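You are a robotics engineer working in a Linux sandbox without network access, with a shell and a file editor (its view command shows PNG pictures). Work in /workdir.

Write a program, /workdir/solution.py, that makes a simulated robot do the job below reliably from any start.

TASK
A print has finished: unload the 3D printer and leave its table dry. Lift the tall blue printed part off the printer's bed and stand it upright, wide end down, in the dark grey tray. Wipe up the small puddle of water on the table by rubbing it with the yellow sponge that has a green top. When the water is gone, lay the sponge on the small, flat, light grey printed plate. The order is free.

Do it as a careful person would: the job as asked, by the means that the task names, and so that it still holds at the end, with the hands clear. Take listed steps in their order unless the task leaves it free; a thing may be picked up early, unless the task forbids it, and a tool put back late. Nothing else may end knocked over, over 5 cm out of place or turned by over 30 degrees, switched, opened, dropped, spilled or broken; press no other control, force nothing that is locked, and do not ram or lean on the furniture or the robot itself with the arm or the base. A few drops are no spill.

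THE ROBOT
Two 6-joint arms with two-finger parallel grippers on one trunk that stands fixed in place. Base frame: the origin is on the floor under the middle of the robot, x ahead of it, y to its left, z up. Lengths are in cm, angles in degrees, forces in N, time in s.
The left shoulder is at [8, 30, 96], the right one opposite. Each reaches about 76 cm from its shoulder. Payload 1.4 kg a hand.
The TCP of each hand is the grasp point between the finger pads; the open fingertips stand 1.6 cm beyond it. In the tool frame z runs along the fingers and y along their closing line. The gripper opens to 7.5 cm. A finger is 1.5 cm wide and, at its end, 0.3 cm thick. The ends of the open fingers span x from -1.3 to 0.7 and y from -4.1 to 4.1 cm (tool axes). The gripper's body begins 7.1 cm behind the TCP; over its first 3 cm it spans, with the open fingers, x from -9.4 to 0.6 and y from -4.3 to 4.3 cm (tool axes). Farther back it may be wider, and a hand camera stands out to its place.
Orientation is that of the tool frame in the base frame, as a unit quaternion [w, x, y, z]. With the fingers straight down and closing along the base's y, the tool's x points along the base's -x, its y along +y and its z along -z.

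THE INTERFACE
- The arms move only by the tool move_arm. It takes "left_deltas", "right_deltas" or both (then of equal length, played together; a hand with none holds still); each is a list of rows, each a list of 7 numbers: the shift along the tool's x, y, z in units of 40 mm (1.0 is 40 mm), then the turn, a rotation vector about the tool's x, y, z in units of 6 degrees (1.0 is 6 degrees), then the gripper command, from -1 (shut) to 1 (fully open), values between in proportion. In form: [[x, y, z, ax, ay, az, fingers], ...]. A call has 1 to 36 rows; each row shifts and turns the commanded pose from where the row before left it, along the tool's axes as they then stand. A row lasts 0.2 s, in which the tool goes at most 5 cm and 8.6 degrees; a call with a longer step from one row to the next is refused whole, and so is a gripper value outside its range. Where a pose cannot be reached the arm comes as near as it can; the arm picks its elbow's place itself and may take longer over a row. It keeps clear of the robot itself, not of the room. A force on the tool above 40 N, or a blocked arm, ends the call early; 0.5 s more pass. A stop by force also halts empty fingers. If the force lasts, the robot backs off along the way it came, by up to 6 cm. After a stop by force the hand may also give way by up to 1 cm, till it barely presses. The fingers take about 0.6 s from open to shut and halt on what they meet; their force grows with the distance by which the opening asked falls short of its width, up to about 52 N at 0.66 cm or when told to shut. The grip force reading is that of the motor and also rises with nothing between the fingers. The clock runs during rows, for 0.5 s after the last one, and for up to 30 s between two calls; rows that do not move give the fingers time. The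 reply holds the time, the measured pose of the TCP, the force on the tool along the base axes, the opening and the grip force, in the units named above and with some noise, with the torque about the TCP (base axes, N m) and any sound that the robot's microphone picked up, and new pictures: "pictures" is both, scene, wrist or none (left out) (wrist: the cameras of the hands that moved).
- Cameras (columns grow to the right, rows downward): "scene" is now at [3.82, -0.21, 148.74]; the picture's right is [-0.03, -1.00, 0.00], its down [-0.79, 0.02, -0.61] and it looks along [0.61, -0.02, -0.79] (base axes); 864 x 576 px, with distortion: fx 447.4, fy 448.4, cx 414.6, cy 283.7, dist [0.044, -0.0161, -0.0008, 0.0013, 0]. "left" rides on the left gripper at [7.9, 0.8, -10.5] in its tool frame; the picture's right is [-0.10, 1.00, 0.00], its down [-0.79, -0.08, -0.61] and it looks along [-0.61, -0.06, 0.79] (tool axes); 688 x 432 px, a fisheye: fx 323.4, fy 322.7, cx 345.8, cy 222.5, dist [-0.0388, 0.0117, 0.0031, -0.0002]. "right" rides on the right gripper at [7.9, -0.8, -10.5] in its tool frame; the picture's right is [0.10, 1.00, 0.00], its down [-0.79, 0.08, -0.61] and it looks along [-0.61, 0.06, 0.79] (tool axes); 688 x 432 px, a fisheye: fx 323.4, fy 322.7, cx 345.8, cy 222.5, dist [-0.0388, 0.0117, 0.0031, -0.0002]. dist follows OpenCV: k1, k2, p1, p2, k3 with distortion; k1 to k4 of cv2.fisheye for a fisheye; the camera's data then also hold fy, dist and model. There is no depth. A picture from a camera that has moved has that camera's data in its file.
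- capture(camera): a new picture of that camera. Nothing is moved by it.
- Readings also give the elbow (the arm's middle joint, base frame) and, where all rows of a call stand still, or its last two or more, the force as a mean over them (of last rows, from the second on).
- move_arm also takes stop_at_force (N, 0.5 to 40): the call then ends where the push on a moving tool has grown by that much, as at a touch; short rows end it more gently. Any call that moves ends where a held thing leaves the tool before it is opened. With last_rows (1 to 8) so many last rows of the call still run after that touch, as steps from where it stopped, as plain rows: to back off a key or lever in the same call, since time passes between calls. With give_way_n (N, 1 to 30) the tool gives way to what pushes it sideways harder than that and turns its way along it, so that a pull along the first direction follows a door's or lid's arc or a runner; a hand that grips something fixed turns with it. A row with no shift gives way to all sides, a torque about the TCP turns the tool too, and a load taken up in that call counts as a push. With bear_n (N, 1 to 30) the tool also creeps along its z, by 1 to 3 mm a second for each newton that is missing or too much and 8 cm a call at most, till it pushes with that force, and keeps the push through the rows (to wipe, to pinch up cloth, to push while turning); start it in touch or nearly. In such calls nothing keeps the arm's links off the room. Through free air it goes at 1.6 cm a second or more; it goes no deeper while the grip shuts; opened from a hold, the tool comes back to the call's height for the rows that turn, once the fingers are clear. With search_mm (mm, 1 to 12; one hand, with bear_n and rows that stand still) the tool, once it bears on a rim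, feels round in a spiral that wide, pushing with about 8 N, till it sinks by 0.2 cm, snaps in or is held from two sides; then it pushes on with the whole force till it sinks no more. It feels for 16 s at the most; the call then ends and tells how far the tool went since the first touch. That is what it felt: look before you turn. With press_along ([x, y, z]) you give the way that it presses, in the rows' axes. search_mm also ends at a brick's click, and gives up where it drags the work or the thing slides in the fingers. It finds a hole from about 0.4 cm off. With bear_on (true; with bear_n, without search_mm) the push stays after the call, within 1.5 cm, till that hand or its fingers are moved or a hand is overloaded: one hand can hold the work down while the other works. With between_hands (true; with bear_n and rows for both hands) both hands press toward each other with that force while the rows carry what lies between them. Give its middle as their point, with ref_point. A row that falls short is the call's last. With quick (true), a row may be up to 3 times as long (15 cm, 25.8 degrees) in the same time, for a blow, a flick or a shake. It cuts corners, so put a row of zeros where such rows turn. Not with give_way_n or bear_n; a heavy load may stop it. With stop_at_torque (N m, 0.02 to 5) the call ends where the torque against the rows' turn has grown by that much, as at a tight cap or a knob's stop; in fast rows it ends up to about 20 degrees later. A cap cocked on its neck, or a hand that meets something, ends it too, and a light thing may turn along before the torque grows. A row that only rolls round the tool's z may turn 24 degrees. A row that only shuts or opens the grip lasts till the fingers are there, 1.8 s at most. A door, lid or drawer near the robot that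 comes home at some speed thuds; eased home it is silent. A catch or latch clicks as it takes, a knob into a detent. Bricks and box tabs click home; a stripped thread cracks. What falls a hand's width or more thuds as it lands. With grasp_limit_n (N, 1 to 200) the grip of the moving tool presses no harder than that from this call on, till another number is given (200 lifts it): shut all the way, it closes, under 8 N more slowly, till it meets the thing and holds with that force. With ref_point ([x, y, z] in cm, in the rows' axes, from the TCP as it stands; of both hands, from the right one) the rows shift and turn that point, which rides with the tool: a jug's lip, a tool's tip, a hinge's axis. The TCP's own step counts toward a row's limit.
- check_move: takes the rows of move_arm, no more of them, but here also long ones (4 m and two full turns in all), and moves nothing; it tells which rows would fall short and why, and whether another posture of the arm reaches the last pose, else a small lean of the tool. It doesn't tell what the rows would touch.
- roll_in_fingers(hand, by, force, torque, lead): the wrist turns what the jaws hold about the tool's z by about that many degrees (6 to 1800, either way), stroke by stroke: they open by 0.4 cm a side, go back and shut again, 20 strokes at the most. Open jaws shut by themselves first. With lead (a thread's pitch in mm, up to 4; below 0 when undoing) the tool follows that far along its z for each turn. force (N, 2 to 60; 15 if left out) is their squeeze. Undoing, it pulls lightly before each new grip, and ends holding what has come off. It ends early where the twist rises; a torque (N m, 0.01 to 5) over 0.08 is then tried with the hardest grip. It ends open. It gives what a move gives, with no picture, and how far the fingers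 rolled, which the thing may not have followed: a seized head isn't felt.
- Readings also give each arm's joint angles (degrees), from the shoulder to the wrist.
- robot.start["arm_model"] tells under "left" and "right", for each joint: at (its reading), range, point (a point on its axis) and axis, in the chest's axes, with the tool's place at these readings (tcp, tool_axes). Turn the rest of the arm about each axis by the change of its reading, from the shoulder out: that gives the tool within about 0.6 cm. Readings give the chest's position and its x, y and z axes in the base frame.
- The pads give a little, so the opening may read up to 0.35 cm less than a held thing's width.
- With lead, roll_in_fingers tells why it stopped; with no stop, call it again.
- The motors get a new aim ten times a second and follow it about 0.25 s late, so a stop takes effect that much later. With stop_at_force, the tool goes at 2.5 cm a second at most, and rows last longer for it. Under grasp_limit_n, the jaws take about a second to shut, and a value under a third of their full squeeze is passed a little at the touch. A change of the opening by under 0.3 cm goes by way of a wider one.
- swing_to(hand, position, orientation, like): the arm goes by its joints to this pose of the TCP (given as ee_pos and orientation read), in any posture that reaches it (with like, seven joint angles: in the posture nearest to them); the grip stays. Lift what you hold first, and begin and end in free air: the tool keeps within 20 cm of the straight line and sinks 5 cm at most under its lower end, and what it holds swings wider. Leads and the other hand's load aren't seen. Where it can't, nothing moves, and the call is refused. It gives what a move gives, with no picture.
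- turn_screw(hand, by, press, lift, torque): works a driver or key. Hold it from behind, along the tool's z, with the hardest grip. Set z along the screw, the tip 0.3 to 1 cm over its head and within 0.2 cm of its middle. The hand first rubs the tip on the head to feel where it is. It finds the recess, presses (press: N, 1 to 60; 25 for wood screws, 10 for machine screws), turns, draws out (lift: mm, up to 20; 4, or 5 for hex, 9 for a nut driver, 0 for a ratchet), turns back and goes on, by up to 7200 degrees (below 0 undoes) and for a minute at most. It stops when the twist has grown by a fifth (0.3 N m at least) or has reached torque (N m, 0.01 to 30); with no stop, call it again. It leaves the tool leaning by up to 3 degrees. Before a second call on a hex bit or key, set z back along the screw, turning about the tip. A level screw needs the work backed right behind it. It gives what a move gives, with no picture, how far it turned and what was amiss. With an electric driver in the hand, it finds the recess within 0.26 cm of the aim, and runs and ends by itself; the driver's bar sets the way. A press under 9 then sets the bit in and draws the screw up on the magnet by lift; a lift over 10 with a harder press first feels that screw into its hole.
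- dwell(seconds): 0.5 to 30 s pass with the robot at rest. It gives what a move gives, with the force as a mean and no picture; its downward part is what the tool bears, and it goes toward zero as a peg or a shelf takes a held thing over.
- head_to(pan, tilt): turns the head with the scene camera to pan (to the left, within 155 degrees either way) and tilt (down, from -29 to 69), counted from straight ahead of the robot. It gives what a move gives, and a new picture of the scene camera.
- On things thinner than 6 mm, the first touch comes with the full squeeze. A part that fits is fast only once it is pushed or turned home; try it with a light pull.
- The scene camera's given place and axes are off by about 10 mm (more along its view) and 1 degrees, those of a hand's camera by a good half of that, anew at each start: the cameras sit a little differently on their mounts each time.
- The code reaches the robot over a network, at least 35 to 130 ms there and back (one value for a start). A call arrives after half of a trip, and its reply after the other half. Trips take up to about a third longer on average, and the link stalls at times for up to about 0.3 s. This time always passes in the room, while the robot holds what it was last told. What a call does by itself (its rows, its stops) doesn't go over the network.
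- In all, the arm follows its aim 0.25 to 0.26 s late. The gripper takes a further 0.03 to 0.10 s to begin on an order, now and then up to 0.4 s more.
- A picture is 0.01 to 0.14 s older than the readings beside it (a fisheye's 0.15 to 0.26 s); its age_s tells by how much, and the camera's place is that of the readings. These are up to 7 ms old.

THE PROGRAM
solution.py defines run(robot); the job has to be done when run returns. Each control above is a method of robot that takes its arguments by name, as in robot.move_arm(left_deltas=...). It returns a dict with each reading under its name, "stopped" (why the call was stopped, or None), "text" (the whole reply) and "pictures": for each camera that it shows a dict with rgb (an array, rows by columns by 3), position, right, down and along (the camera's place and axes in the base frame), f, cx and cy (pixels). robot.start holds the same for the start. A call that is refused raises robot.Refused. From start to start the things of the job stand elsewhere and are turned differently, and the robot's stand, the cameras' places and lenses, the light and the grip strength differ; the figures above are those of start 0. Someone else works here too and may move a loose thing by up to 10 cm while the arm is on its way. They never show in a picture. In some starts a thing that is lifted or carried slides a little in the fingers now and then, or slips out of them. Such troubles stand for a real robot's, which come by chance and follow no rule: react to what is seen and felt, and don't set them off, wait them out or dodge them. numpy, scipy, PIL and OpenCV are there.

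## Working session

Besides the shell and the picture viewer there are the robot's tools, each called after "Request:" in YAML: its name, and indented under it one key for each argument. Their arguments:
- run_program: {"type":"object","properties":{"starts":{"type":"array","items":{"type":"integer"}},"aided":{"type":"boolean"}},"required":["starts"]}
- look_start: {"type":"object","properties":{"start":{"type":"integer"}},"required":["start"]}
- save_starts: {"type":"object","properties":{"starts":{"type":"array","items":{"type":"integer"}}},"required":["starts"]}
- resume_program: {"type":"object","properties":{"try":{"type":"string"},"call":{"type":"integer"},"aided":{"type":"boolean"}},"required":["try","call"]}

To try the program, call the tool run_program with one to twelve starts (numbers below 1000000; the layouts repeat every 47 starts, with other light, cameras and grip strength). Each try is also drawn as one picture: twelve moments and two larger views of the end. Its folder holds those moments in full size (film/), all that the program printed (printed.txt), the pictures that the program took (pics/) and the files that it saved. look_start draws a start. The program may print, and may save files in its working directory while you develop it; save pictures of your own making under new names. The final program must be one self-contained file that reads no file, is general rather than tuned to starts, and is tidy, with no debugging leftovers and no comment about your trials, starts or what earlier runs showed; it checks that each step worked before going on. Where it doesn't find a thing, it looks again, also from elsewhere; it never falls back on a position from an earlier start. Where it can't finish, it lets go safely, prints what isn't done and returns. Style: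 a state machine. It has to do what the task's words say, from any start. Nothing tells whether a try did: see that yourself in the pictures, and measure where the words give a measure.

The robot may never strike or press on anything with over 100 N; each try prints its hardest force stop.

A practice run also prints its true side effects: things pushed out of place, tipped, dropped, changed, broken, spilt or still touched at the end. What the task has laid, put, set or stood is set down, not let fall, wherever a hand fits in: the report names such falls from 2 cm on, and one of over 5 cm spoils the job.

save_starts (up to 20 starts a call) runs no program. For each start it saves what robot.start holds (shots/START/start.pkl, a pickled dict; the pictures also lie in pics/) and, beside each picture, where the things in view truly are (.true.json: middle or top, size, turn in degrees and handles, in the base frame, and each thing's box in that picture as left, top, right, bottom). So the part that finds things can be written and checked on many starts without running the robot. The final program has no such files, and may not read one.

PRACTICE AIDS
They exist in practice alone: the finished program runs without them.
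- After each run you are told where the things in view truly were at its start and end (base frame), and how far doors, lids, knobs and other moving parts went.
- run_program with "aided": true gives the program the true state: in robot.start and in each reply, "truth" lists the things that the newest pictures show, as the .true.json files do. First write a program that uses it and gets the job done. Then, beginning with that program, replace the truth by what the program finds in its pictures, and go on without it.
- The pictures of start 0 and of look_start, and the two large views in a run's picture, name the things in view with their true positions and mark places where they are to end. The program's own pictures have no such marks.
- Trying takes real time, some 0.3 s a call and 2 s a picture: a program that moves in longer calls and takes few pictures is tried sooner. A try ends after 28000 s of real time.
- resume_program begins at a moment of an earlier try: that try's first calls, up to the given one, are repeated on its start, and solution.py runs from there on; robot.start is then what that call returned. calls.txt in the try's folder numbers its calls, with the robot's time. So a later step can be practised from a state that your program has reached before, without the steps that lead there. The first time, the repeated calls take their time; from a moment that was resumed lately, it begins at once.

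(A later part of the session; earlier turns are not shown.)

Request:
run_program:
  starts: [0,1,3,4,9,15,18,24,29,30,34,39]
  aided: true

```text
start 0: the program ran to its end; ended at 121 s after 77 calls; force stops 0; side effects: sponge was laid on the spill, not wiped over it; picture: runs/057_start0/film.png
truly, at the start (base frame, cm): blue printed part middle [76.0, 33.9, 105.8], turned -90.0 degrees; finished parts tray middle [57.8, 9.9, 91.4], turned 7.0 degrees; sponge middle [41.1, -19.2, 91.6]; grey printed plate middle [36.7, -6.5, 90.7], turned 63.0 degrees; hex key middle [60.0, 44.0, 90.2], turned -78.0 degrees; bed cleaner spray trigger middle [60.5, -56.7, 108.0], turned to -0.0 degrees (shut 0.0, open 20.0); bed cleaner spray middle [62.0, -54.0, 101.2], turned 60.0 degrees; pliers middle [42.2, 69.9, 90.8], turned -90.0 degrees; heat key middle [70.4, 9.3, 103.0], slid to -0.0 (shut 0.0, open 0.3); print key middle [70.4, 9.3, 106.1], slid to -0.0 (shut 0.0, open 0.3)
truly, at the end (base frame, cm): blue printed part middle [57.5, 9.4, 97.3], turned -113.0 degrees; finished parts tray middle [57.8, 9.8, 91.4], turned 7.0 degrees; sponge middle [41.1, -19.2, 91.6]; grey printed plate middle [36.7, -6.5, 90.7], turned 63.0 degrees; pliers middle [42.2, 69.9, 90.8], turned -90.0 degrees; bed cleaner spray trigger middle [60.5, -56.7, 108.0], turned to -0.0 degrees (shut 0.0, open 20.0); bed cleaner spray middle [62.0, -54.0, 101.2], turned 60.0 degrees; hex key middle [60.0, 44.0, 90.2], turned -78.0 degrees; printed gear middle [60.0, 70.0, 90.8], turned -90.0 degrees
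truly, parts that move: bed cleaner spray trigger turns from 0 (shut) to 20 (open) degrees: -0 at the start, -0 to -0 on the way, -0 at the end; heat key slides from 0 (shut) to 3 (open) mm: -0 at the start, -0 to -0 on the way, -0 at the end; print key slides from 0 (shut) to 3 (open) mm: -0 at the start, -0 to -0 on the way, -0 at the end; bed key slides from 0 (shut) to 3 (open) mm: -0 at the start, -0 to -0 on the way, -0 at the end; printer power switch turns from -14 (shut) to 14 (open) degrees: 14 at the start, 14 to 14 on the way, 14 at the end; print bed slides from 0 (shut) to 170 (open) mm: 170 at the start, 170 to 170 on the way, 170 at the end; head cable chain slides from 0 (shut) to 55 (open) mm: 0 at the start, 0 to 0 on the way, 0 at the end; printer gantry slides from 0 (shut) to 168 (open) mm: 0 at the start, 0 to 0.1 on the way, 0.1 at the end
blue p [-0.3 -0.4  5.9] 0; sponge [-9.3 -9.7  0.9] ; PREPARE SURVEY APPROACH_PART GRASP_PART LIFT_PART 
INJECT drop share 0.78 way 252
 
SET_PART failed: injected
 RECOVER SURVEY 
[[55.7, 20.0, 96.9] tilt 0]
 APPROACH_PART GRASP_PART LIFT_PART SET_PART SURVEY 
[[57.5, 9.4, 97.3] tilt 0]
 
Not done: the table is still wet; the sponge does not lie on the plate.

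start 1: the program ran to its end; ended at 82 s after 45 calls; force stops 0; side effects: sponge was laid on the spill, not wiped over it; blue printed part was let fall 5 cm into its place; picture: runs/057_start1/film.png
truly, at the start (base frame, cm): blue printed part middle [81.0, 28.9, 105.8], turned -90.0 degrees; finished parts tray middle [62.5, 18.6, 91.4], turned 62.0 degrees; sponge middle [47.6, -24.7, 91.6]; grey printed plate middle [40.7, -4.8, 90.7], turned 125.0 degrees; hex key middle [65.0, 39.0, 90.2], turned -78.0 degrees; scrap tub middle [68.0, -32.0, 93.5], turned -90.0 degrees; pliers middle [47.2, 64.9, 90.8], turned -90.0 degrees
truly, at the end (base frame, cm): blue printed part middle [66.2, 19.7, 97.3], turned -83.0 degrees; finished parts tray middle [62.5, 18.6, 91.4], turned 62.0 degrees; sponge middle [47.6, -24.7, 91.6]; grey printed plate middle [40.7, -4.8, 90.7], turned 125.0 degrees; pliers middle [47.2, 64.9, 90.8], turned -90.0 degrees; bed cleaner spray trigger middle [65.5, -61.7, 108.0], turned to -0.0 degrees (shut 0.0, open 20.0)
truly, parts that move: bed cleaner spray trigger turns from 0 (shut) to 20 (open) degrees: -0 at the start, -0 to -0 on the way, -0 at the end; print bed slides from 0 (shut) to 170 (open) mm: 170 at the start, 170 to 170 on the way, 170 at the end; head cable chain slides from 0 (shut) to 55 (open) mm: 0 at the start, 0 to 0 on the way, 0 at the end; print key slides from 0 (shut) to 3 (open) mm: -0 at the start, -0 to -0 on the way, -0 at the end; heat key slides from 0 (shut) to 3 (open) mm: -0 at the start, -0 to -0 on the way, -0 at the end; bed key slides from 0 (shut) to 3 (open) mm: -0 at the start, -0 to -0 on the way, -0 at the end; printer power switch turns from -14 (shut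) to 14 (open) degrees: 14 at the start, 14 to 14 on the way, 14 at the end; printer gantry slides from 0 (shut) to 168 (open) mm: 0 at the start, 0 to 0.1 on the way, 0.1 at the end
blue p [ 2.7 -2.8  5.9] 0; sponge [-20.3   5.8   0.9] ; PREPARE SURVEY APPROACH_PART GRASP_PART LIFT_PART 
INJECT drop share 0.57 way 128
 
SET_PART failed: injected
 RECOVER SURVEY 
[[66.2, 19.7, 97.3] tilt 0]
 
Not done: the table is still wet; the sponge does not lie on the plate.

start 3: the program ran to its end; ended at 189 s after 100 calls; force stops 0; side effects: blue part tipped; sponge was laid on the spill, not wiped over it; picture: runs/057_start3/film.png
truly, at the start (base frame, cm): blue printed part middle [81.0, 23.9, 105.8], turned -90.0 degrees; finished parts tray middle [65.2, 1.6, 91.4], turned 103.0 degrees; sponge middle [56.8, -45.2, 91.6]; grey printed plate middle [51.0, -5.2, 90.7], turned -86.0 degrees; hex key middle [65.0, 34.0, 90.2], turned -78.0 degrees; pliers middle [47.2, 59.9, 90.8], turned -90.0 degrees; scrap tub middle [68.0, -37.0, 93.5], turned -90.0 degrees; printed test cube middle [68.5, 51.0, 91.0], turned 21.0 degrees
truly, at the end (base frame, cm): blue printed part middle [43.8, 28.9, 92.4], turned -174.0 degrees; finished parts tray middle [65.2, 1.6, 91.4], turned 103.0 degrees; sponge middle [56.8, -45.2, 91.6]; grey printed plate middle [51.0, -5.2, 90.7], turned -86.0 degrees; pliers middle [47.2, 59.9, 90.8], turned -90.0 degrees
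truly, parts that move: print bed slides from 0 (shut) to 170 (open) mm: 170 at the start, 170 to 170 on the way, 170 at the end; head cable chain slides from 0 (shut) to 55 (open) mm: 0 at the start, 0 to 0 on the way, 0 at the end; print key slides from 0 (shut) to 3 (open) mm: -0 at the start, -0 to -0 on the way, -0 at the end; printer gantry slides from 0 (shut) to 168 (open) mm: 0 at the start, 0 to 0.1 on the way, 0.1 at the end; heat key slides from 0 (shut) to 3 (open) mm: -0 at the start, -0 to -0 on the way, -0 at the end; bed key slides from 0 (shut) to 3 (open) mm: -0 at the start, -0 to -0 on the way, -0 at the end; printer power switch turns from -14 (shut) to 14 (open) degrees: 14 at the start, 14 to 14 on the way, 14 at the end; bed cable chain slides from 0 (shut) to 85 (open) mm: 85 at the start, 85 to 85 on the way, 85 at the end
blue p [31.4 14.7  1. ] 97; sponge [40.3  3.   0.9] ; PREPARE SURVEY APPROACH_PART GRASP_PART LIFT_PART 
INJECT drop share 0.29 way 328
 
SET_PART failed: injected
 RECOVER SURVEY 
[[67.9, 16.9, 92.4] tilt 97]
 PICK_UP_PART 
plan h7.3 hd-18 rho+142 roll20 lee2.1 dir-29
 TURN_PART PUT_DOWN SURVEY 
[[43.8, 28.9, 92.4] tilt 97]
 PICK_UP_PART 
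PICK_UP_PART failed: the fallen part lies where the hand cannot get at it
 RECOVER SURVEY 
[[43.8, 28.9, 92.4] tilt 97]
 PICK_UP_PART 
PICK_UP_PART failed: the fallen part lies where the hand cannot get at it
 RECOVER SURVEY 
[[43.8, 28.9, 92.4] tilt 97]
 PICK_UP_PART 
PICK_UP_PART failed: the fallen part lies where the hand cannot get at it
 RECOVER SURVEY 
[[43.8, 28.9, 92.4] tilt 97]
 PICK_UP_PART 
PICK_UP_PART failed: the fallen part lies where the hand cannot get at it
 RECOVER SURVEY 
[[43.8, 28.9, 92.4] tilt 97]
 PICK_UP_PART 
PICK_UP_PART failed: the fallen part lies where the hand cannot get at it
 RECOVER SURVEY 
[[43.8, 28.9, 92.4] tilt 97]
 
Not done: the blue part does not stand in the tray; the table is still wet; the sponge does not lie on the plate.

start 4: the program ran to its end; ended at 171 s after 85 calls; force stops 0; side effects: blue part tipped; blue part was dropped, not set down; sponge was laid on the spill, not wiped over it; blue printed part was let fall 9 cm into its place; picture: runs/057_start4/film.png
truly, at the start (base frame, cm): blue printed part middle [81.0, 23.9, 105.8], turned -90.0 degrees; finished parts tray middle [63.4, 1.9, 91.4], turned -63.0 degrees; sponge middle [39.9, -32.0, 91.6]; grey printed plate middle [45.4, -10.1, 90.7], turned -113.0 degrees; hex key middle [65.0, 34.0, 90.2], turned -78.0 degrees; pliers middle [47.2, 59.9, 90.8], turned -90.0 degrees
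truly, at the end (base frame, cm): blue printed part middle [65.2, 1.9, 92.8], turned -124.0 degrees; finished parts tray middle [63.9, 1.4, 91.4], turned -63.0 degrees; sponge middle [39.9, -32.0, 91.6]; grey printed plate middle [45.4, -10.1, 90.7], turned -113.0 degrees; pliers middle [47.2, 59.9, 90.8], turned -90.0 degrees
truly, parts that move: print bed slides from 0 (shut) to 170 (open) mm: 170 at the start, 170 to 170 on the way, 170 at the end; head cable chain slides from 0 (shut) to 55 (open) mm: 0 at the start, 0 to 0 on the way, 0 at the end; print key slides from 0 (shut) to 3 (open) mm: -0 at the start, -0 to -0 on the way, -0 at the end; heat key slides from 0 (shut) to 3 (open) mm: -0 at the start, -0 to -0 on the way, -0 at the end; printer gantry slides from 0 (shut) to 168 (open) mm: 0 at the start, 0 to 0.2 on the way, 0.2 at the end; bed key slides from 0 (shut) to 3 (open) mm: -0 at the start, -0 to -0 on the way, -0 at the end; printer power switch turns from -14 (shut) to 14 (open) degrees: 14 at the start, 14 to 14 on the way, 14 at the end; stop key slides from 0 (shut) to 3 (open) mm: -0 at the start, -0 to -0 on the way, -0 at the end
blue p [0.1 1.4 1.4] 97; sponge [22.3  3.5  0.9] ; PREPARE SURVEY APPROACH_PART GRASP_PART FETCH_PART GRASP_PART LIFT_PART 
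INJECT drop share 0.74 way 14
 
SET_PART failed: injected
 RECOVER SURVEY 
[[65.2, 1.9, 92.8] tilt 97]
 PICK_UP_PART 
PICK_UP_PART failed: the fallen part lies where the hand cannot get at it
 RECOVER SURVEY 
[[65.2, 1.9, 92.8] tilt 97]
 PICK_UP_PART 
PICK_UP_PART failed: the fallen part lies where the hand cannot get at it
 RECOVER SURVEY 
[[65.2, 1.9, 92.8] tilt 97]
 PICK_UP_PART 
PICK_UP_PART failed: the fallen part lies where the hand cannot get at it
 RECOVER SURVEY 
[[65.2, 1.9, 92.8] tilt 97]
 PICK_UP_PART 
PICK_UP_PART failed: the fallen part lies where the hand cannot get at it
 RECOVER SURVEY 
[[65.2, 1.9, 92.8] tilt 97]
 PICK_UP_PART 
PICK_UP_PART failed: the fallen part lies where the hand cannot get at it
 RECOVER SURVEY 
[[65.2, 1.9, 92.8] tilt 97]
 PICK_UP_PART 
PICK_UP_PART failed: the fallen part lies where the hand cannot get at it
 RECOVER SURVEY 
[[65.2, 1.9, 92.8] tilt 97]
 
Not done: the blue part does not stand in the tray; the table is still wet; the sponge does not lie on the plate.

start 9: the program ran to its end; ended at 144 s after 74 calls; force stops 0; side effects: blue part tipped; blue part was dropped, not set down; sponge was laid on the spill, not wiped over it; blue printed part was let fall 7 cm into its place; picture: runs/057_start9/film.png
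truly, at the start (base frame, cm): blue printed part middle [81.0, 23.9, 105.8], turned -90.0 degrees; finished parts tray middle [66.3, -2.9, 91.4], turned 88.0 degrees; sponge middle [57.0, -31.5, 91.6]; grey printed plate middle [41.9, -5.2, 90.7], turned 26.0 degrees; hex key middle [65.0, 34.0, 90.2], turned -78.0 degrees; pliers middle [47.2, 59.9, 90.8], turned -90.0 degrees; scrap tub middle [68.0, -37.0, 93.5], turned -90.0 degrees; printed test cube middle [68.5, 51.0, 91.0], turned 21.0 degrees
truly, at the end (base frame, cm): blue printed part middle [68.0, -7.9, 94.0], turned 26.0 degrees; finished parts tray middle [66.3, -2.9, 91.4], turned 88.0 degrees; sponge middle [57.0, -31.5, 91.6]; grey printed plate middle [41.9, -5.2, 90.7], turned 26.0 degrees; pliers middle [47.2, 59.9, 90.8], turned -90.0 degrees
truly, parts that move: print bed slides from 0 (shut) to 170 (open) mm: 170 at the start, 170 to 170 on the way, 170 at the end; head cable chain slides from 0 (shut) to 55 (open) mm: 0 at the start, 0 to 0 on the way, 0 at the end; print key slides from 0 (shut) to 3 (open) mm: -0 at the start, -0 to -0 on the way, -0 at the end; heat key slides from 0 (shut) to 3 (open) mm: -0 at the start, -0 to -0 on the way, -0 at the end; bed key slides from 0 (shut) to 3 (open) mm: -0 at the start, -0 to -0 on the way, -0 at the end; printer gantry slides from 0 (shut) to 168 (open) mm: 0 at the start, 0 to 0.1 on the way, 0.1 at the end; printer power switch turns from -14 (shut) to 14 (open) degrees: 14 at the start, 14 to 14 on the way, 14 at the end; bed cable chain slides from 0 (shut) to 85 (open) mm: 85 at the start, 85 to 85 on the way, 85 at the end
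blue p [-4.9 -1.9  2.6] 86; sponge [  2.  -30.3   0.9] ; PREPARE SURVEY APPROACH_PART GRASP_PART LIFT_PART 
INJECT drop share 0.81 way 224
 
SET_PART failed: injected
 RECOVER SURVEY 
[[68.0, -7.9, 94.0] tilt 86]
 PICK_UP_PART 
PICK_UP_PART failed: the fallen part lies where the hand cannot get at it
 RECOVER SURVEY 
[[68.0, -7.9, 94.0] tilt 86]
 PICK_UP_PART 
PICK_UP_PART failed: the fallen part lies where the hand cannot get at it
 RECOVER SURVEY 
[[68.0, -7.9, 94.0] tilt 86]
 PICK_UP_PART 
PICK_UP_PART failed: the fallen part lies where the hand cannot get at it
 RECOVER SURVEY 
[[68.0, -7.9, 94.0] tilt 86]
 PICK_UP_PART 
PICK_UP_PART failed: the fallen part lies where the hand cannot get at it
 RECOVER SURVEY 
[[68.0, -7.9, 94.0] tilt 86]
 PICK_UP_PART 
PICK_UP_PART failed: the fallen part lies where the hand cannot get at it
 RECOVER SURVEY 
[[68.0, -7.9, 94.0] tilt 86]
 PICK_UP_PART 
PICK_UP_PART failed: the fallen part lies where the hand cannot get at it
 RECOVER SURVEY 
[[68.0, -7.9, 94.0] tilt 86]
 
Not done: the blue part does not stand in the tray; the table is still wet; the sponge does not lie on the plate.

start 15: the program ran to its end; ended at 123 s after 68 calls; force stops 0; side effects: blue part tipped; sponge was laid on the spill, not wiped over it; picture: runs/057_start15/film.png
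truly, at the start (base frame, cm): blue printed part middle [76.0, 23.9, 105.8], turned -90.0 degrees; finished parts tray middle [60.1, 10.6, 91.4], turned -72.0 degrees; sponge middle [41.0, -27.4, 91.6]; grey printed plate middle [37.6, -8.1, 90.7], turned 79.0 degrees; hex key middle [60.0, 34.0, 90.2], turned -78.0 degrees; pliers middle [42.2, 59.9, 90.8], turned -90.0 degrees; printed test cube middle [63.5, 51.0, 91.0], turned 21.0 degrees; scrap tub middle [63.0, -37.0, 93.5], turned -90.0 degrees; bed cleaner spray trigger middle [60.5, -66.7, 108.0], turned to -0.0 degrees (shut 0.0, open 20.0); bed cleaner spray middle [62.0, -64.0, 101.2], turned 60.0 degrees; printed gear middle [60.0, 60.0, 90.8], turned -90.0 degrees
truly, at the end (base frame, cm): blue printed part middle [64.1, 1.6, 94.4], turned -123.0 degrees; finished parts tray middle [60.1, 10.6, 91.4], turned -73.0 degrees; sponge middle [41.0, -27.4, 91.6]; grey printed plate middle [37.6, -8.1, 90.7], turned 79.0 degrees; pliers middle [42.2, 59.9, 90.8], turned -90.0 degrees; bed cleaner spray trigger middle [60.5, -66.7, 108.0], turned to -0.0 degrees (shut 0.0, open 20.0); printed gear middle [60.0, 60.0, 90.8], turned -90.0 degrees; bed cleaner spray middle [62.0, -64.0, 101.2], turned 60.0 degrees; printed test cube middle [63.5, 51.0, 91.0], turned 21.0 degrees; failed print middle [59.1, 77.2, 91.3], turned -16.0 degrees
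truly, parts that move: bed cleaner spray trigger turns from 0 (shut) to 20 (open) degrees: -0 at the start, -0 to -0 on the way, -0 at the end; print bed slides from 0 (shut) to 170 (open) mm: 170 at the start, 170 to 170 on the way, 170 at the end; head cable chain slides from 0 (shut) to 55 (open) mm: 0 at the start, 0 to 0 on the way, 0 at the end; print key slides from 0 (shut) to 3 (open) mm: -0 at the start, -0 to -0 on the way, -0 at the end; heat key slides from 0 (shut) to 3 (open) mm: -0 at the start, -0 to -0 on the way, -0 at the end; bed key slides from 0 (shut) to 3 (open) mm: -0 at the start, -0 to -0 on the way, -0 at the end; printer power switch turns from -14 (shut) to 14 (open) degrees: 14 at the start, 14 to 14 on the way, 14 at the end; stop key slides from 0 (shut) to 3 (open) mm: -0 at the start, -0 to -0 on the way, -0 at the end
blue p [9.8 1.2 3. ] 82; sponge [-18.3  -7.    0.9] ; PREPARE SURVEY APPROACH_PART GRASP_PART LIFT_PART 
INJECT drop share 0.84 way 125
 
SET_PART failed: injected
 RECOVER SURVEY 
[[64.1, 1.6, 94.4] tilt 82]
 PICK_UP_PART 
PICK_UP_PART failed: the fallen part lies where the hand cannot get at it
 RECOVER SURVEY 
[[64.1, 1.6, 94.4] tilt 82]
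 PICK_UP_PART 
PICK_UP_PART failed: the fallen part lies where the hand cannot get at it
 RECOVER SURVEY 
[[64.1, 1.6, 94.4] tilt 82]
 PICK_UP_PART 
PICK_UP_PART failed: the fallen part lies where the hand cannot get at it
 RECOVER SURVEY 
[[64.1, 1.6, 94.4] tilt 82]
 PICK_UP_PART 
PICK_UP_PART failed: the fallen part lies where the hand cannot get at it
 RECOVER SURVEY 
[[64.1, 1.6, 94.4] tilt 82]
 PICK_UP_PART 
PICK_UP_PART failed: the fallen part lies where the hand cannot get at it
 RECOVER SURVEY 
[[64.1, 1.6, 94.4] tilt 82]
 PICK_UP_PART 
PICK_UP_PART failed: the fallen part lies where the hand cannot get at it
 RECOVER SURVEY 
[[64.1, 1.6, 94.4] tilt 82]
 
Not done: the blue part does not stand in the tray; the table is still wet; the sponge does not lie on the plate.

start 18: the program ran to its end; ended at 188 s after 98 calls; force stops 0; side effects: blue part tipped; blue part was dropped, not set down; sponge was laid on the spill, not wiped over it; blue printed part was let fall 9 cm into its place; picture: runs/057_start18/film.png
truly, at the start (base frame, cm): blue printed part middle [81.0, 18.9, 105.8], turned -90.0 degrees; finished parts tray middle [63.1, -10.6, 91.4], turned -169.0 degrees; sponge middle [39.6, -45.2, 91.6]; grey printed plate middle [43.0, -22.4, 90.7], turned 102.0 degrees; pliers middle [47.2, 54.9, 90.8], turned -90.0 degrees; hex key middle [65.0, 29.0, 90.2], turned -78.0 degrees; scrap tub middle [68.0, -42.0, 93.5], turned -90.0 degrees; printed test cube middle [68.5, 46.0, 91.0], turned 21.0 degrees; printed gear middle [65.0, 55.0, 90.8], turned -90.0 degrees
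truly, at the end (base frame, cm): blue printed part middle [71.5, 21.0, 92.4], turned -19.0 degrees; finished parts tray middle [63.1, -10.6, 91.4], turned -169.0 degrees; sponge middle [39.6, -45.2, 91.6]; grey printed plate middle [43.0, -22.4, 90.7], turned 102.0 degrees; pliers middle [47.2, 54.9, 90.8], turned -90.0 degrees
truly, parts that move: print bed slides from 0 (shut) to 170 (open) mm: 170 at the start, 170 to 170 on the way, 170 at the end; head cable chain slides from 0 (shut) to 55 (open) mm: 0 at the start, 0 to 0 on the way, 0 at the end; print key slides from 0 (shut) to 3 (open) mm: -0 at the start, -0 to -0 on the way, -0 at the end; heat key slides from 0 (shut) to 3 (open) mm: -0 at the start, -0 to -0 on the way, -0 at the end; printer gantry slides from 0 (shut) to 168 (open) mm: 0 at the start, 0 to 0.2 on the way, 0.2 at the end; bed key slides from 0 (shut) to 3 (open) mm: -0 at the start, -0 to -0 on the way, -0 at the end; printer power switch turns from -14 (shut) to 14 (open) degrees: 14 at the start, 14 to 14 on the way, 14 at the end; bed cable chain slides from 0 (shut) to 85 (open) mm: 85 at the start, 85 to 85 on the way, 85 at the end
blue p [-14.3 -29.4   1. ] 97; sponge [-21.6   8.1   0.9] ; PREPARE SURVEY APPROACH_PART GRASP_PART LIFT_PART 
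LIFT_PART failed: the left arm stopped: stopped in row 7 (left hand): the held thing left the tool; the commanded pose is now the measured one
 RECOVER SURVEY APPROACH_PART GRASP_PART LIFT_PART 
INJECT drop share 0.45 way 238
 
SET_PART failed: injected
 RECOVER SURVEY 
[[71.5, 21.0, 92.4] tilt 97]
 PICK_UP_PART 
PICK_UP_PART failed: the fallen part lies where the hand cannot get at it
 RECOVER SURVEY 
[[71.5, 21.0, 92.4] tilt 97]
 PICK_UP_PART 
PICK_UP_PART failed: the fallen part lies where the hand cannot get at it
 RECOVER SURVEY 
[[71.5, 21.0, 92.4] tilt 97]
 PICK_UP_PART 
PICK_UP_PART failed: the fallen part lies where the hand cannot get at it
 RECOVER SURVEY 
[[71.5, 21.0, 92.4] tilt 97]
 PICK_UP_PART 
PICK_UP_PART failed: the fallen part lies where the hand cannot get at it
 RECOVER SURVEY 
[[71.5, 21.0, 92.4] tilt 97]
 PICK_UP_PART 
PICK_UP_PART failed: the fallen part lies where the hand cannot get at it
 RECOVER SURVEY 
[[71.5, 21.0, 92.4] tilt 97]
 PICK_UP_PART 
PICK_UP_PART failed: the fallen part lies where the hand cannot get at it
 RECOVER SURVEY 
[[71.5, 21.0, 92.4] tilt 97]
 
Not done: the blue part does not stand in the tray; the table is still wet; the sponge does not lie on the plate.

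start 24: the program ran to its end; ended at 142 s after 82 calls; force stops 0; side effects: sponge was laid on the spill, not wiped over it; picture: runs/057_start24/film.png
truly, at the start (base frame, cm): blue printed part middle [81.0, 23.9, 105.8], turned -90.0 degrees; finished parts tray middle [63.5, -4.2, 91.4], turned -1.0 degrees; sponge middle [51.4, -30.9, 91.6]; grey printed plate middle [44.4, 0.2, 90.7], turned -12.0 degrees; hex key middle [65.0, 34.0, 90.2], turned -78.0 degrees; pliers middle [47.2, 59.9, 90.8], turned -90.0 degrees; scrap tub middle [68.0, -37.0, 93.5], turned -90.0 degrees; printed test cube middle [68.5, 51.0, 91.0], turned 21.0 degrees
truly, at the end (base frame, cm): blue printed part middle [62.2, -3.7, 97.3], turned -120.0 degrees; finished parts tray middle [63.5, -4.2, 91.4], turned -1.0 degrees; sponge middle [51.4, -30.9, 91.6]; grey printed plate middle [44.4, 0.2, 90.7], turned -12.0 degrees; pliers middle [47.2, 59.9, 90.8], turned -90.0 degrees; printed gear middle [65.0, 60.0, 90.8], turned -90.0 degrees
truly, parts that move: print bed slides from 0 (shut) to 170 (open) mm: 170 at the start, 170 to 170 on the way, 170 at the end; head cable chain slides from 0 (shut) to 55 (open) mm: 0 at the start, 0 to 0 on the way, 0 at the end; print key slides from 0 (shut) to 3 (open) mm: -0 at the start, -0 to -0 on the way, -0 at the end; heat key slides from 0 (shut) to 3 (open) mm: -0 at the start, -0 to -0 on the way, -0 at the end; bed key slides from 0 (shut) to 3 (open) mm: -0 at the start, -0 to -0 on the way, -0 at the end; printer power switch turns from -14 (shut) to 14 (open) degrees: 14 at the start, 14 to 14 on the way, 14 at the end; bed cable chain slides from 0 (shut) to 85 (open) mm: 85 at the start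, 85 to 85 on the way, 85 at the end; printer gantry slides from 0 (shut) to 168 (open) mm: 0 at the start, 0 to 0.1 on the way, 0.1 at the end
blue p [-1.3  0.5  5.9] 0; sponge [ 13.3 -29.    0.9] ; PREPARE SURVEY APPROACH_PART GRASP_PART LIFT_PART 
INJECT drop share 0.39 way 41
 
SET_PART failed: injected
 RECOVER SURVEY 
[[54.1, 10.1, 96.9] tilt 0]
 APPROACH_PART GRASP_PART LIFT_PART SET_PART SURVEY 
[[62.2, -3.7, 97.3] tilt 0]
 
Not done: the table is still wet; the sponge does not lie on the plate.

start 29: the program ran to its end; ended at 122 s after 67 calls; force stops 0; side effects: blue part tipped; blue part was dropped, not set down; sponge was laid on the spill, not wiped over it; blue printed part was let fall 11 cm into its place; picture: runs/057_start29/film.png
truly, at the start (base frame, cm): blue printed part middle [76.0, 28.9, 105.8], turned -90.0 degrees; finished parts tray middle [56.3, 1.5, 91.4], turned -87.0 degrees; sponge middle [35.4, -23.1, 91.6]; grey printed plate middle [37.2, 9.6, 90.7], turned 71.0 degrees; hex key middle [60.0, 39.0, 90.2], turned -78.0 degrees; pliers middle [42.2, 64.9, 90.8], turned -90.0 degrees; bed cleaner spray trigger middle [60.5, -61.7, 108.0], turned to -0.0 degrees (shut 0.0, open 20.0); bed cleaner spray middle [62.0, -59.0, 101.2], turned 60.0 degrees; scrap tub middle [63.0, -32.0, 93.5], turned -90.0 degrees; printed test cube middle [63.5, 56.0, 91.0], turned 21.0 degrees
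truly, at the end (base frame, cm): blue printed part middle [66.2, 38.9, 92.4], turned 9.0 degrees; finished parts tray middle [56.3, 1.5, 91.4], turned -87.0 degrees; sponge middle [35.4, -23.1, 91.6]; grey printed plate middle [37.2, 9.6, 90.7], turned 71.0 degrees; pliers middle [42.2, 64.9, 90.8], turned -90.0 degrees; bed cleaner spray trigger middle [60.5, -61.7, 108.0], turned to -0.0 degrees (shut 0.0, open 20.0); bed cleaner spray middle [62.0, -59.0, 101.2], turned 60.0 degrees; printed gear middle [60.0, 65.0, 90.8], turned -90.0 degrees
truly, parts that move: bed cleaner spray trigger turns from 0 (shut) to 20 (open) degrees: -0 at the start, -0 to -0 on the way, -0 at the end; print bed slides from 0 (shut) to 170 (open) mm: 170 at the start, 169.9 to 170 on the way, 169.9 at the end; head cable chain slides from 0 (shut) to 55 (open) mm: 0 at the start, 0 to 0 on the way, 0 at the end; print key slides from 0 (shut) to 3 (open) mm: -0 at the start, -0 to -0 on the way, -0 at the end; heat key slides from 0 (shut) to 3 (open) mm: -0 at the start, -0 to -0 on the way, -0 at the end; printer gantry slides from 0 (shut) to 168 (open) mm: 0 at the start, 0 to 0.1 on the way, 0.1 at the end; bed key slides from 0 (shut) to 3 (open) mm: -0 at the start, -0 to -0 on the way, -0 at the end; printer power switch turns from -14 (shut) to 14 (open) degrees: 14 at the start, 14 to 14 on the way, 14 at the end
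blue p [-36.8  11.8   1. ] 97; sponge [-31.5  -8.9   0.9] ; PREPARE SURVEY APPROACH_PART GRASP_PART LIFT_PART 
INJECT drop share 0.22 way 240
 
SET_PART failed: injected
 RECOVER SURVEY 
[[66.2, 38.9, 92.4] tilt 97]
 PICK_UP_PART 
PICK_UP_PART failed: the fallen part lies where the hand cannot get at it
 RECOVER SURVEY 
[[66.2, 38.9, 92.4] tilt 97]
 PICK_UP_PART 
PICK_UP_PART failed: the fallen part lies where the hand cannot get at it
 RECOVER SURVEY 
[[66.2, 38.9, 92.4] tilt 97]
 PICK_UP_PART 
PICK_UP_PART failed: the fallen part lies where the hand cannot get at it
 RECOVER SURVEY 
[[66.2, 38.9, 92.4] tilt 97]
 PICK_UP_PART 
PICK_UP_PART failed: the fallen part lies where the hand cannot get at it
 RECOVER SURVEY 
[[66.2, 38.9, 92.4] tilt 97]
 PICK_UP_PART 
PICK_UP_PART failed: the fallen part lies where the hand cannot get at it
 RECOVER SURVEY 
[[66.2, 38.9, 92.4] tilt 97]
 PICK_UP_PART 
PICK_UP_PART failed: the fallen part lies where the hand cannot get at it
 RECOVER SURVEY 
[[66.2, 38.9, 92.4] tilt 97]
 
Not done: the blue part does not stand in the tray; the table is still wet; the sponge does not lie on the plate.

start 30: the program ran to its end; ended at 126 s after 76 calls; force stops 0; side effects: sponge was laid on the spill, not wiped over it; picture: runs/057_start30/film.png
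truly, at the start (base frame, cm): blue printed part middle [76.0, 28.9, 105.8], turned -90.0 degrees; finished parts tray middle [56.5, 3.0, 91.4], turned -119.0 degrees; sponge middle [45.8, -39.7, 91.6]; grey printed plate middle [39.1, 10.4, 90.7], turned 95.0 degrees; hex key middle [60.0, 39.0, 90.2], turned -78.0 degrees; pliers middle [42.2, 64.9, 90.8], turned -90.0 degrees; bed cleaner spray trigger middle [60.5, -61.7, 108.0], turned to -0.0 degrees (shut 0.0, open 20.0); bed cleaner spray middle [62.0, -59.0, 101.2], turned 60.0 degrees; scrap tub middle [63.0, -32.0, 93.5], turned -90.0 degrees; printed test cube middle [63.5, 56.0, 91.0], turned 21.0 degrees
truly, at the end (base frame, cm): blue printed part middle [56.2, 2.6, 97.3], turned 148.0 degrees; finished parts tray middle [56.5, 3.0, 91.4], turned -119.0 degrees; sponge middle [45.8, -39.7, 91.6]; grey printed plate middle [39.1, 10.4, 90.7], turned 95.0 degrees; pliers middle [42.2, 64.9, 90.8], turned -90.0 degrees; bed cleaner spray trigger middle [60.5, -61.7, 108.0], turned to -0.0 degrees (shut 0.0, open 20.0); printed gear middle [60.0, 65.0, 90.8], turned -90.0 degrees; bed cleaner spray middle [62.0, -59.0, 101.2], turned 60.0 degrees; printed test cube middle [63.5, 56.0, 91.0], turned 21.0 degrees; hex key middle [60.0, 39.0, 90.2], turned -78.0 degrees
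truly, parts that move: bed cleaner spray trigger turns from 0 (shut) to 20 (open) degrees: -0 at the start, -0 to -0 on the way, -0 at the end; print bed slides from 0 (shut) to 170 (open) mm: 170 at the start, 170 to 170 on the way, 170 at the end; head cable chain slides from 0 (shut) to 55 (open) mm: 0 at the start, 0 to 0 on the way, 0 at the end; print key slides from 0 (shut) to 3 (open) mm: -0 at the start, -0 to -0 on the way, -0 at the end; printer gantry slides from 0 (shut) to 168 (open) mm: 0 at the start, 0 to 0.1 on the way, 0.1 at the end; heat key slides from 0 (shut) to 3 (open) mm: -0 at the start, -0 to -0 on the way, -0 at the end; bed key slides from 0 (shut) to 3 (open) mm: -0 at the start, -0 to -0 on the way, -0 at the end; bed cable chain slides from 0 (shut) to 85 (open) mm: 85 at the start, 85 to 85 on the way, 85 at the end
blue p [ 0.5 -0.1  5.9] 0; sponge [-50.5  -2.3   0.9] ; PREPARE SURVEY APPROACH_PART GRASP_PART LIFT_PART 
INJECT drop share 0.29 way 280
 
SET_PART failed: injected
 RECOVER SURVEY 
[[55.8, 38.8, 92.4] tilt 97]
 PICK_UP_PART 
plan h11.7 hd+77 rho+92 roll-20 lee3.5 dir94
 TURN_PART SET_PART SURVEY 
[[56.2, 2.6, 97.3] tilt 0]
 
Not done: the table is still wet; the sponge does not lie on the plate.

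start 34: the program ran to its end; ended at 116 s after 72 calls; force stops 0; side effects: sponge was laid on the spill, not wiped over it; picture: runs/057_start34/film.png
truly, at the start (base frame, cm): blue printed part middle [76.0, 33.9, 105.8], turned -90.0 degrees; finished parts tray middle [58.8, 10.7, 91.4], turned -63.0 degrees; sponge middle [51.2, -27.5, 91.6]; grey printed plate middle [39.0, 10.3, 90.7], turned -110.0 degrees; hex key middle [60.0, 44.0, 90.2], turned -78.0 degrees; bed cleaner spray trigger middle [60.5, -56.7, 108.0], turned to -0.0 degrees (shut 0.0, open 20.0); bed cleaner spray middle [62.0, -54.0, 101.2], turned 60.0 degrees; pliers middle [42.2, 69.9, 90.8], turned -90.0 degrees; heat key middle [70.4, 9.3, 103.0], slid to -0.0 (shut 0.0, open 0.3)
truly, at the end (base frame, cm): blue printed part middle [59.1, 11.2, 97.3], turned -115.0 degrees; finished parts tray middle [58.8, 10.7, 91.4], turned -63.0 degrees; sponge middle [51.2, -27.5, 91.6]; grey printed plate middle [39.0, 10.3, 90.7], turned -110.0 degrees; pliers middle [42.2, 69.9, 90.8], turned -90.0 degrees; bed cleaner spray trigger middle [60.5, -56.7, 108.0], turned to -0.0 degrees (shut 0.0, open 20.0); bed cleaner spray middle [62.0, -54.0, 101.2], turned 60.0 degrees; hex key middle [60.0, 44.0, 90.2], turned -78.0 degrees; printed gear middle [60.0, 70.0, 90.8], turned -90.0 degrees; printed test cube middle [63.5, 61.0, 91.0], turned 21.0 degrees
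truly, parts that move: bed cleaner spray trigger turns from 0 (shut) to 20 (open) degrees: -0 at the start, -0 to -0 on the way, -0 at the end; heat key slides from 0 (shut) to 3 (open) mm: -0 at the start, -0 to -0 on the way, -0 at the end; print key slides from 0 (shut) to 3 (open) mm: -0 at the start, -0 to -0 on the way, -0 at the end; bed key slides from 0 (shut) to 3 (open) mm: -0 at the start, -0 to -0 on the way, -0 at the end; printer power switch turns from -14 (shut) to 14 (open) degrees: 14 at the start, 14 to 14 on the way, 14 at the end; print bed slides from 0 (shut) to 170 (open) mm: 170 at the start, 170 to 170 on the way, 170 at the end; head cable chain slides from 0 (shut) to 55 (open) mm: 0 at the start, 0 to 0 on the way, 0 at the end; printer gantry slides from 0 (shut) to 168 (open) mm: 0 at the start, 0 to 0.1 on the way, 0.1 at the end
blue p [-0.3  0.5  5.9] 0; sponge [31.3 24.4  0.9] ; PREPARE SURVEY APPROACH_PART GRASP_PART LIFT_PART 
INJECT drop share 0.53 way 319
 
SET_PART failed: injected
 RECOVER SURVEY 
[[54.1, 27.4, 96.9] tilt 0]
 APPROACH_PART GRASP_PART LIFT_PART SET_PART SURVEY 
[[59.1, 11.2, 97.3] tilt 0]
 
Not done: the table is still wet; the sponge does not lie on the plate.

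start 39: the program ran to its end; ended at 131 s after 78 calls; force stops 0; side effects: sponge was laid on the spill, not wiped over it; picture: runs/057_start39/film.png
truly, at the start (base frame, cm): blue printed part middle [81.0, 23.9, 105.8], turned -90.0 degrees; finished parts tray middle [63.3, 7.2, 91.4], turned -2.0 degrees; sponge middle [47.7, -33.2, 91.6]; grey printed plate middle [42.9, -16.4, 90.7], turned 68.0 degrees; hex key middle [65.0, 34.0, 90.2], turned -78.0 degrees; pliers middle [47.2, 59.9, 90.8], turned -90.0 degrees; scrap tub middle [68.0, -37.0, 93.5], turned -90.0 degrees; printed test cube middle [68.5, 51.0, 91.0], turned 21.0 degrees
truly, at the end (base frame, cm): blue printed part middle [63.7, 7.5, 97.3], turned -112.0 degrees; finished parts tray middle [63.3, 7.2, 91.4], turned -2.0 degrees; sponge middle [47.7, -33.2, 91.6]; grey printed plate middle [42.9, -16.4, 90.7], turned 68.0 degrees; pliers middle [47.2, 59.9, 90.8], turned -90.0 degrees
truly, parts that move: print bed slides from 0 (shut) to 170 (open) mm: 170 at the start, 170 to 170 on the way, 170 at the end; head cable chain slides from 0 (shut) to 55 (open) mm: 0 at the start, 0 to 0 on the way, 0 at the end; print key slides from 0 (shut) to 3 (open) mm: -0 at the start, -0 to -0 on the way, -0 at the end; heat key slides from 0 (shut) to 3 (open) mm: -0 at the start, -0 to -0 on the way, -0 at the end; bed key slides from 0 (shut) to 3 (open) mm: -0 at the start, -0 to -0 on the way, -0 at the end; printer gantry slides from 0 (shut) to 168 (open) mm: 0 at the start, 0 to 0.1 on the way, 0.1 at the end; printer power switch turns from -14 (shut) to 14 (open) degrees: 14 at the start, 14 to 14 on the way, 14 at the end; bed cable chain slides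 from 0 (shut) to 85 (open) mm: 85 at the start, 85 to 85 on the way, 85 at the end
blue p [0.4 0.3 5.9] 0; sponge [-13.8 -10.7   0.9] ; PREPARE SURVEY APPROACH_PART GRASP_PART LIFT_PART 
INJECT drop share 0.20 way 25
 
SET_PART failed: injected
 RECOVER SURVEY 
[[57.6, 19.0, 96.9] tilt 0]
 APPROACH_PART GRASP_PART LIFT_PART SET_PART SURVEY 
[[63.7, 7.5, 97.3] tilt 0]
 
Not done: the table is still wet; the sponge does not lie on the plate.
```

```bash
cd /workdir; ls; cd dev; ls; cat build.sh; wc -l p1_vision.py p2_robot.py p3_job.py final_v5.py
```

```text
dev
pics
runs
shots
solution.py
start0
a1.py
a2.py
a3.py
a4.py
build.sh
cam.py
chk.py
diag7.py
diag8.py
diag9.py
diag_head.py
e1.py
e2.py
e3.py
e4.py
e5.py
ed.py
ed2.py
final_v1.py
final_v2.py
final_v3.py
final_v4.py
final_v5.py
h1.py
h2.py
harness.py
inject1.py
inject2.py
inject3.py
inject4.py
inject5.py
inject6.py
inject7.py
kin.py
l1.py
l2.py
l3.py
lg.py
lib0.py
m0.jpg
m1.jpg
m2.jpg
m2.py
m3.jpg
mont.py
ov.py
p1.bak
p1.v5
p1_vision.py
p2.bak
p2.v5
p2_robot.py
p3.bak
p3.v5
p3_job.py
reach.py
s1.pkl
s1.py
sol.py
sp.png
sp.py
sp2.py
sp3.py
sp4.py
sp_051.jpg
sp_052.jpg
sp_053.jpg
summ.py
t1.py
t10.py
t11.py
t12.py
t13.py
t14.py
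t15.py
t16.py
t17.py
t18.py
t19.py
t2.py
t20.py
t21.py
t22.py
t23.py
t24.py
t25.py
t26.py
t27.py
t28.py
t29.py
t3.py
t30.py
t31.py
t4.py
t5.py
t6.py
t7.py
t8.py
t9.py
v1
w1.pkl
w1.py
w10.py
w11.py
w12.py
w13.py
w14.py
w15.pkl
w15.py
w16.py
w17.py
w18.py
w19.py
w2.py
w20.py
w21.py
w22.py
w23.py
w3.py
w4.py
w5.py
w6.py
w7.py
w8.py
w9.py
x1.py
z.jpg
z.py
z1.jpg
#!/bin/bash
cd /workdir/dev
cat p1_vision.py p2_robot.py p3_job.py > sol.py
if [ "$1" = final ]; then cp sol.py ../solution.py; else cat sol.py harness.py > ../solution.py; fi
python3 -c "import sol" && wc -l ../solution.py
   663 p1_vision.py
   245 p2_robot.py
   740 p3_job.py
  1506 final_v5.py
  3154 total
```

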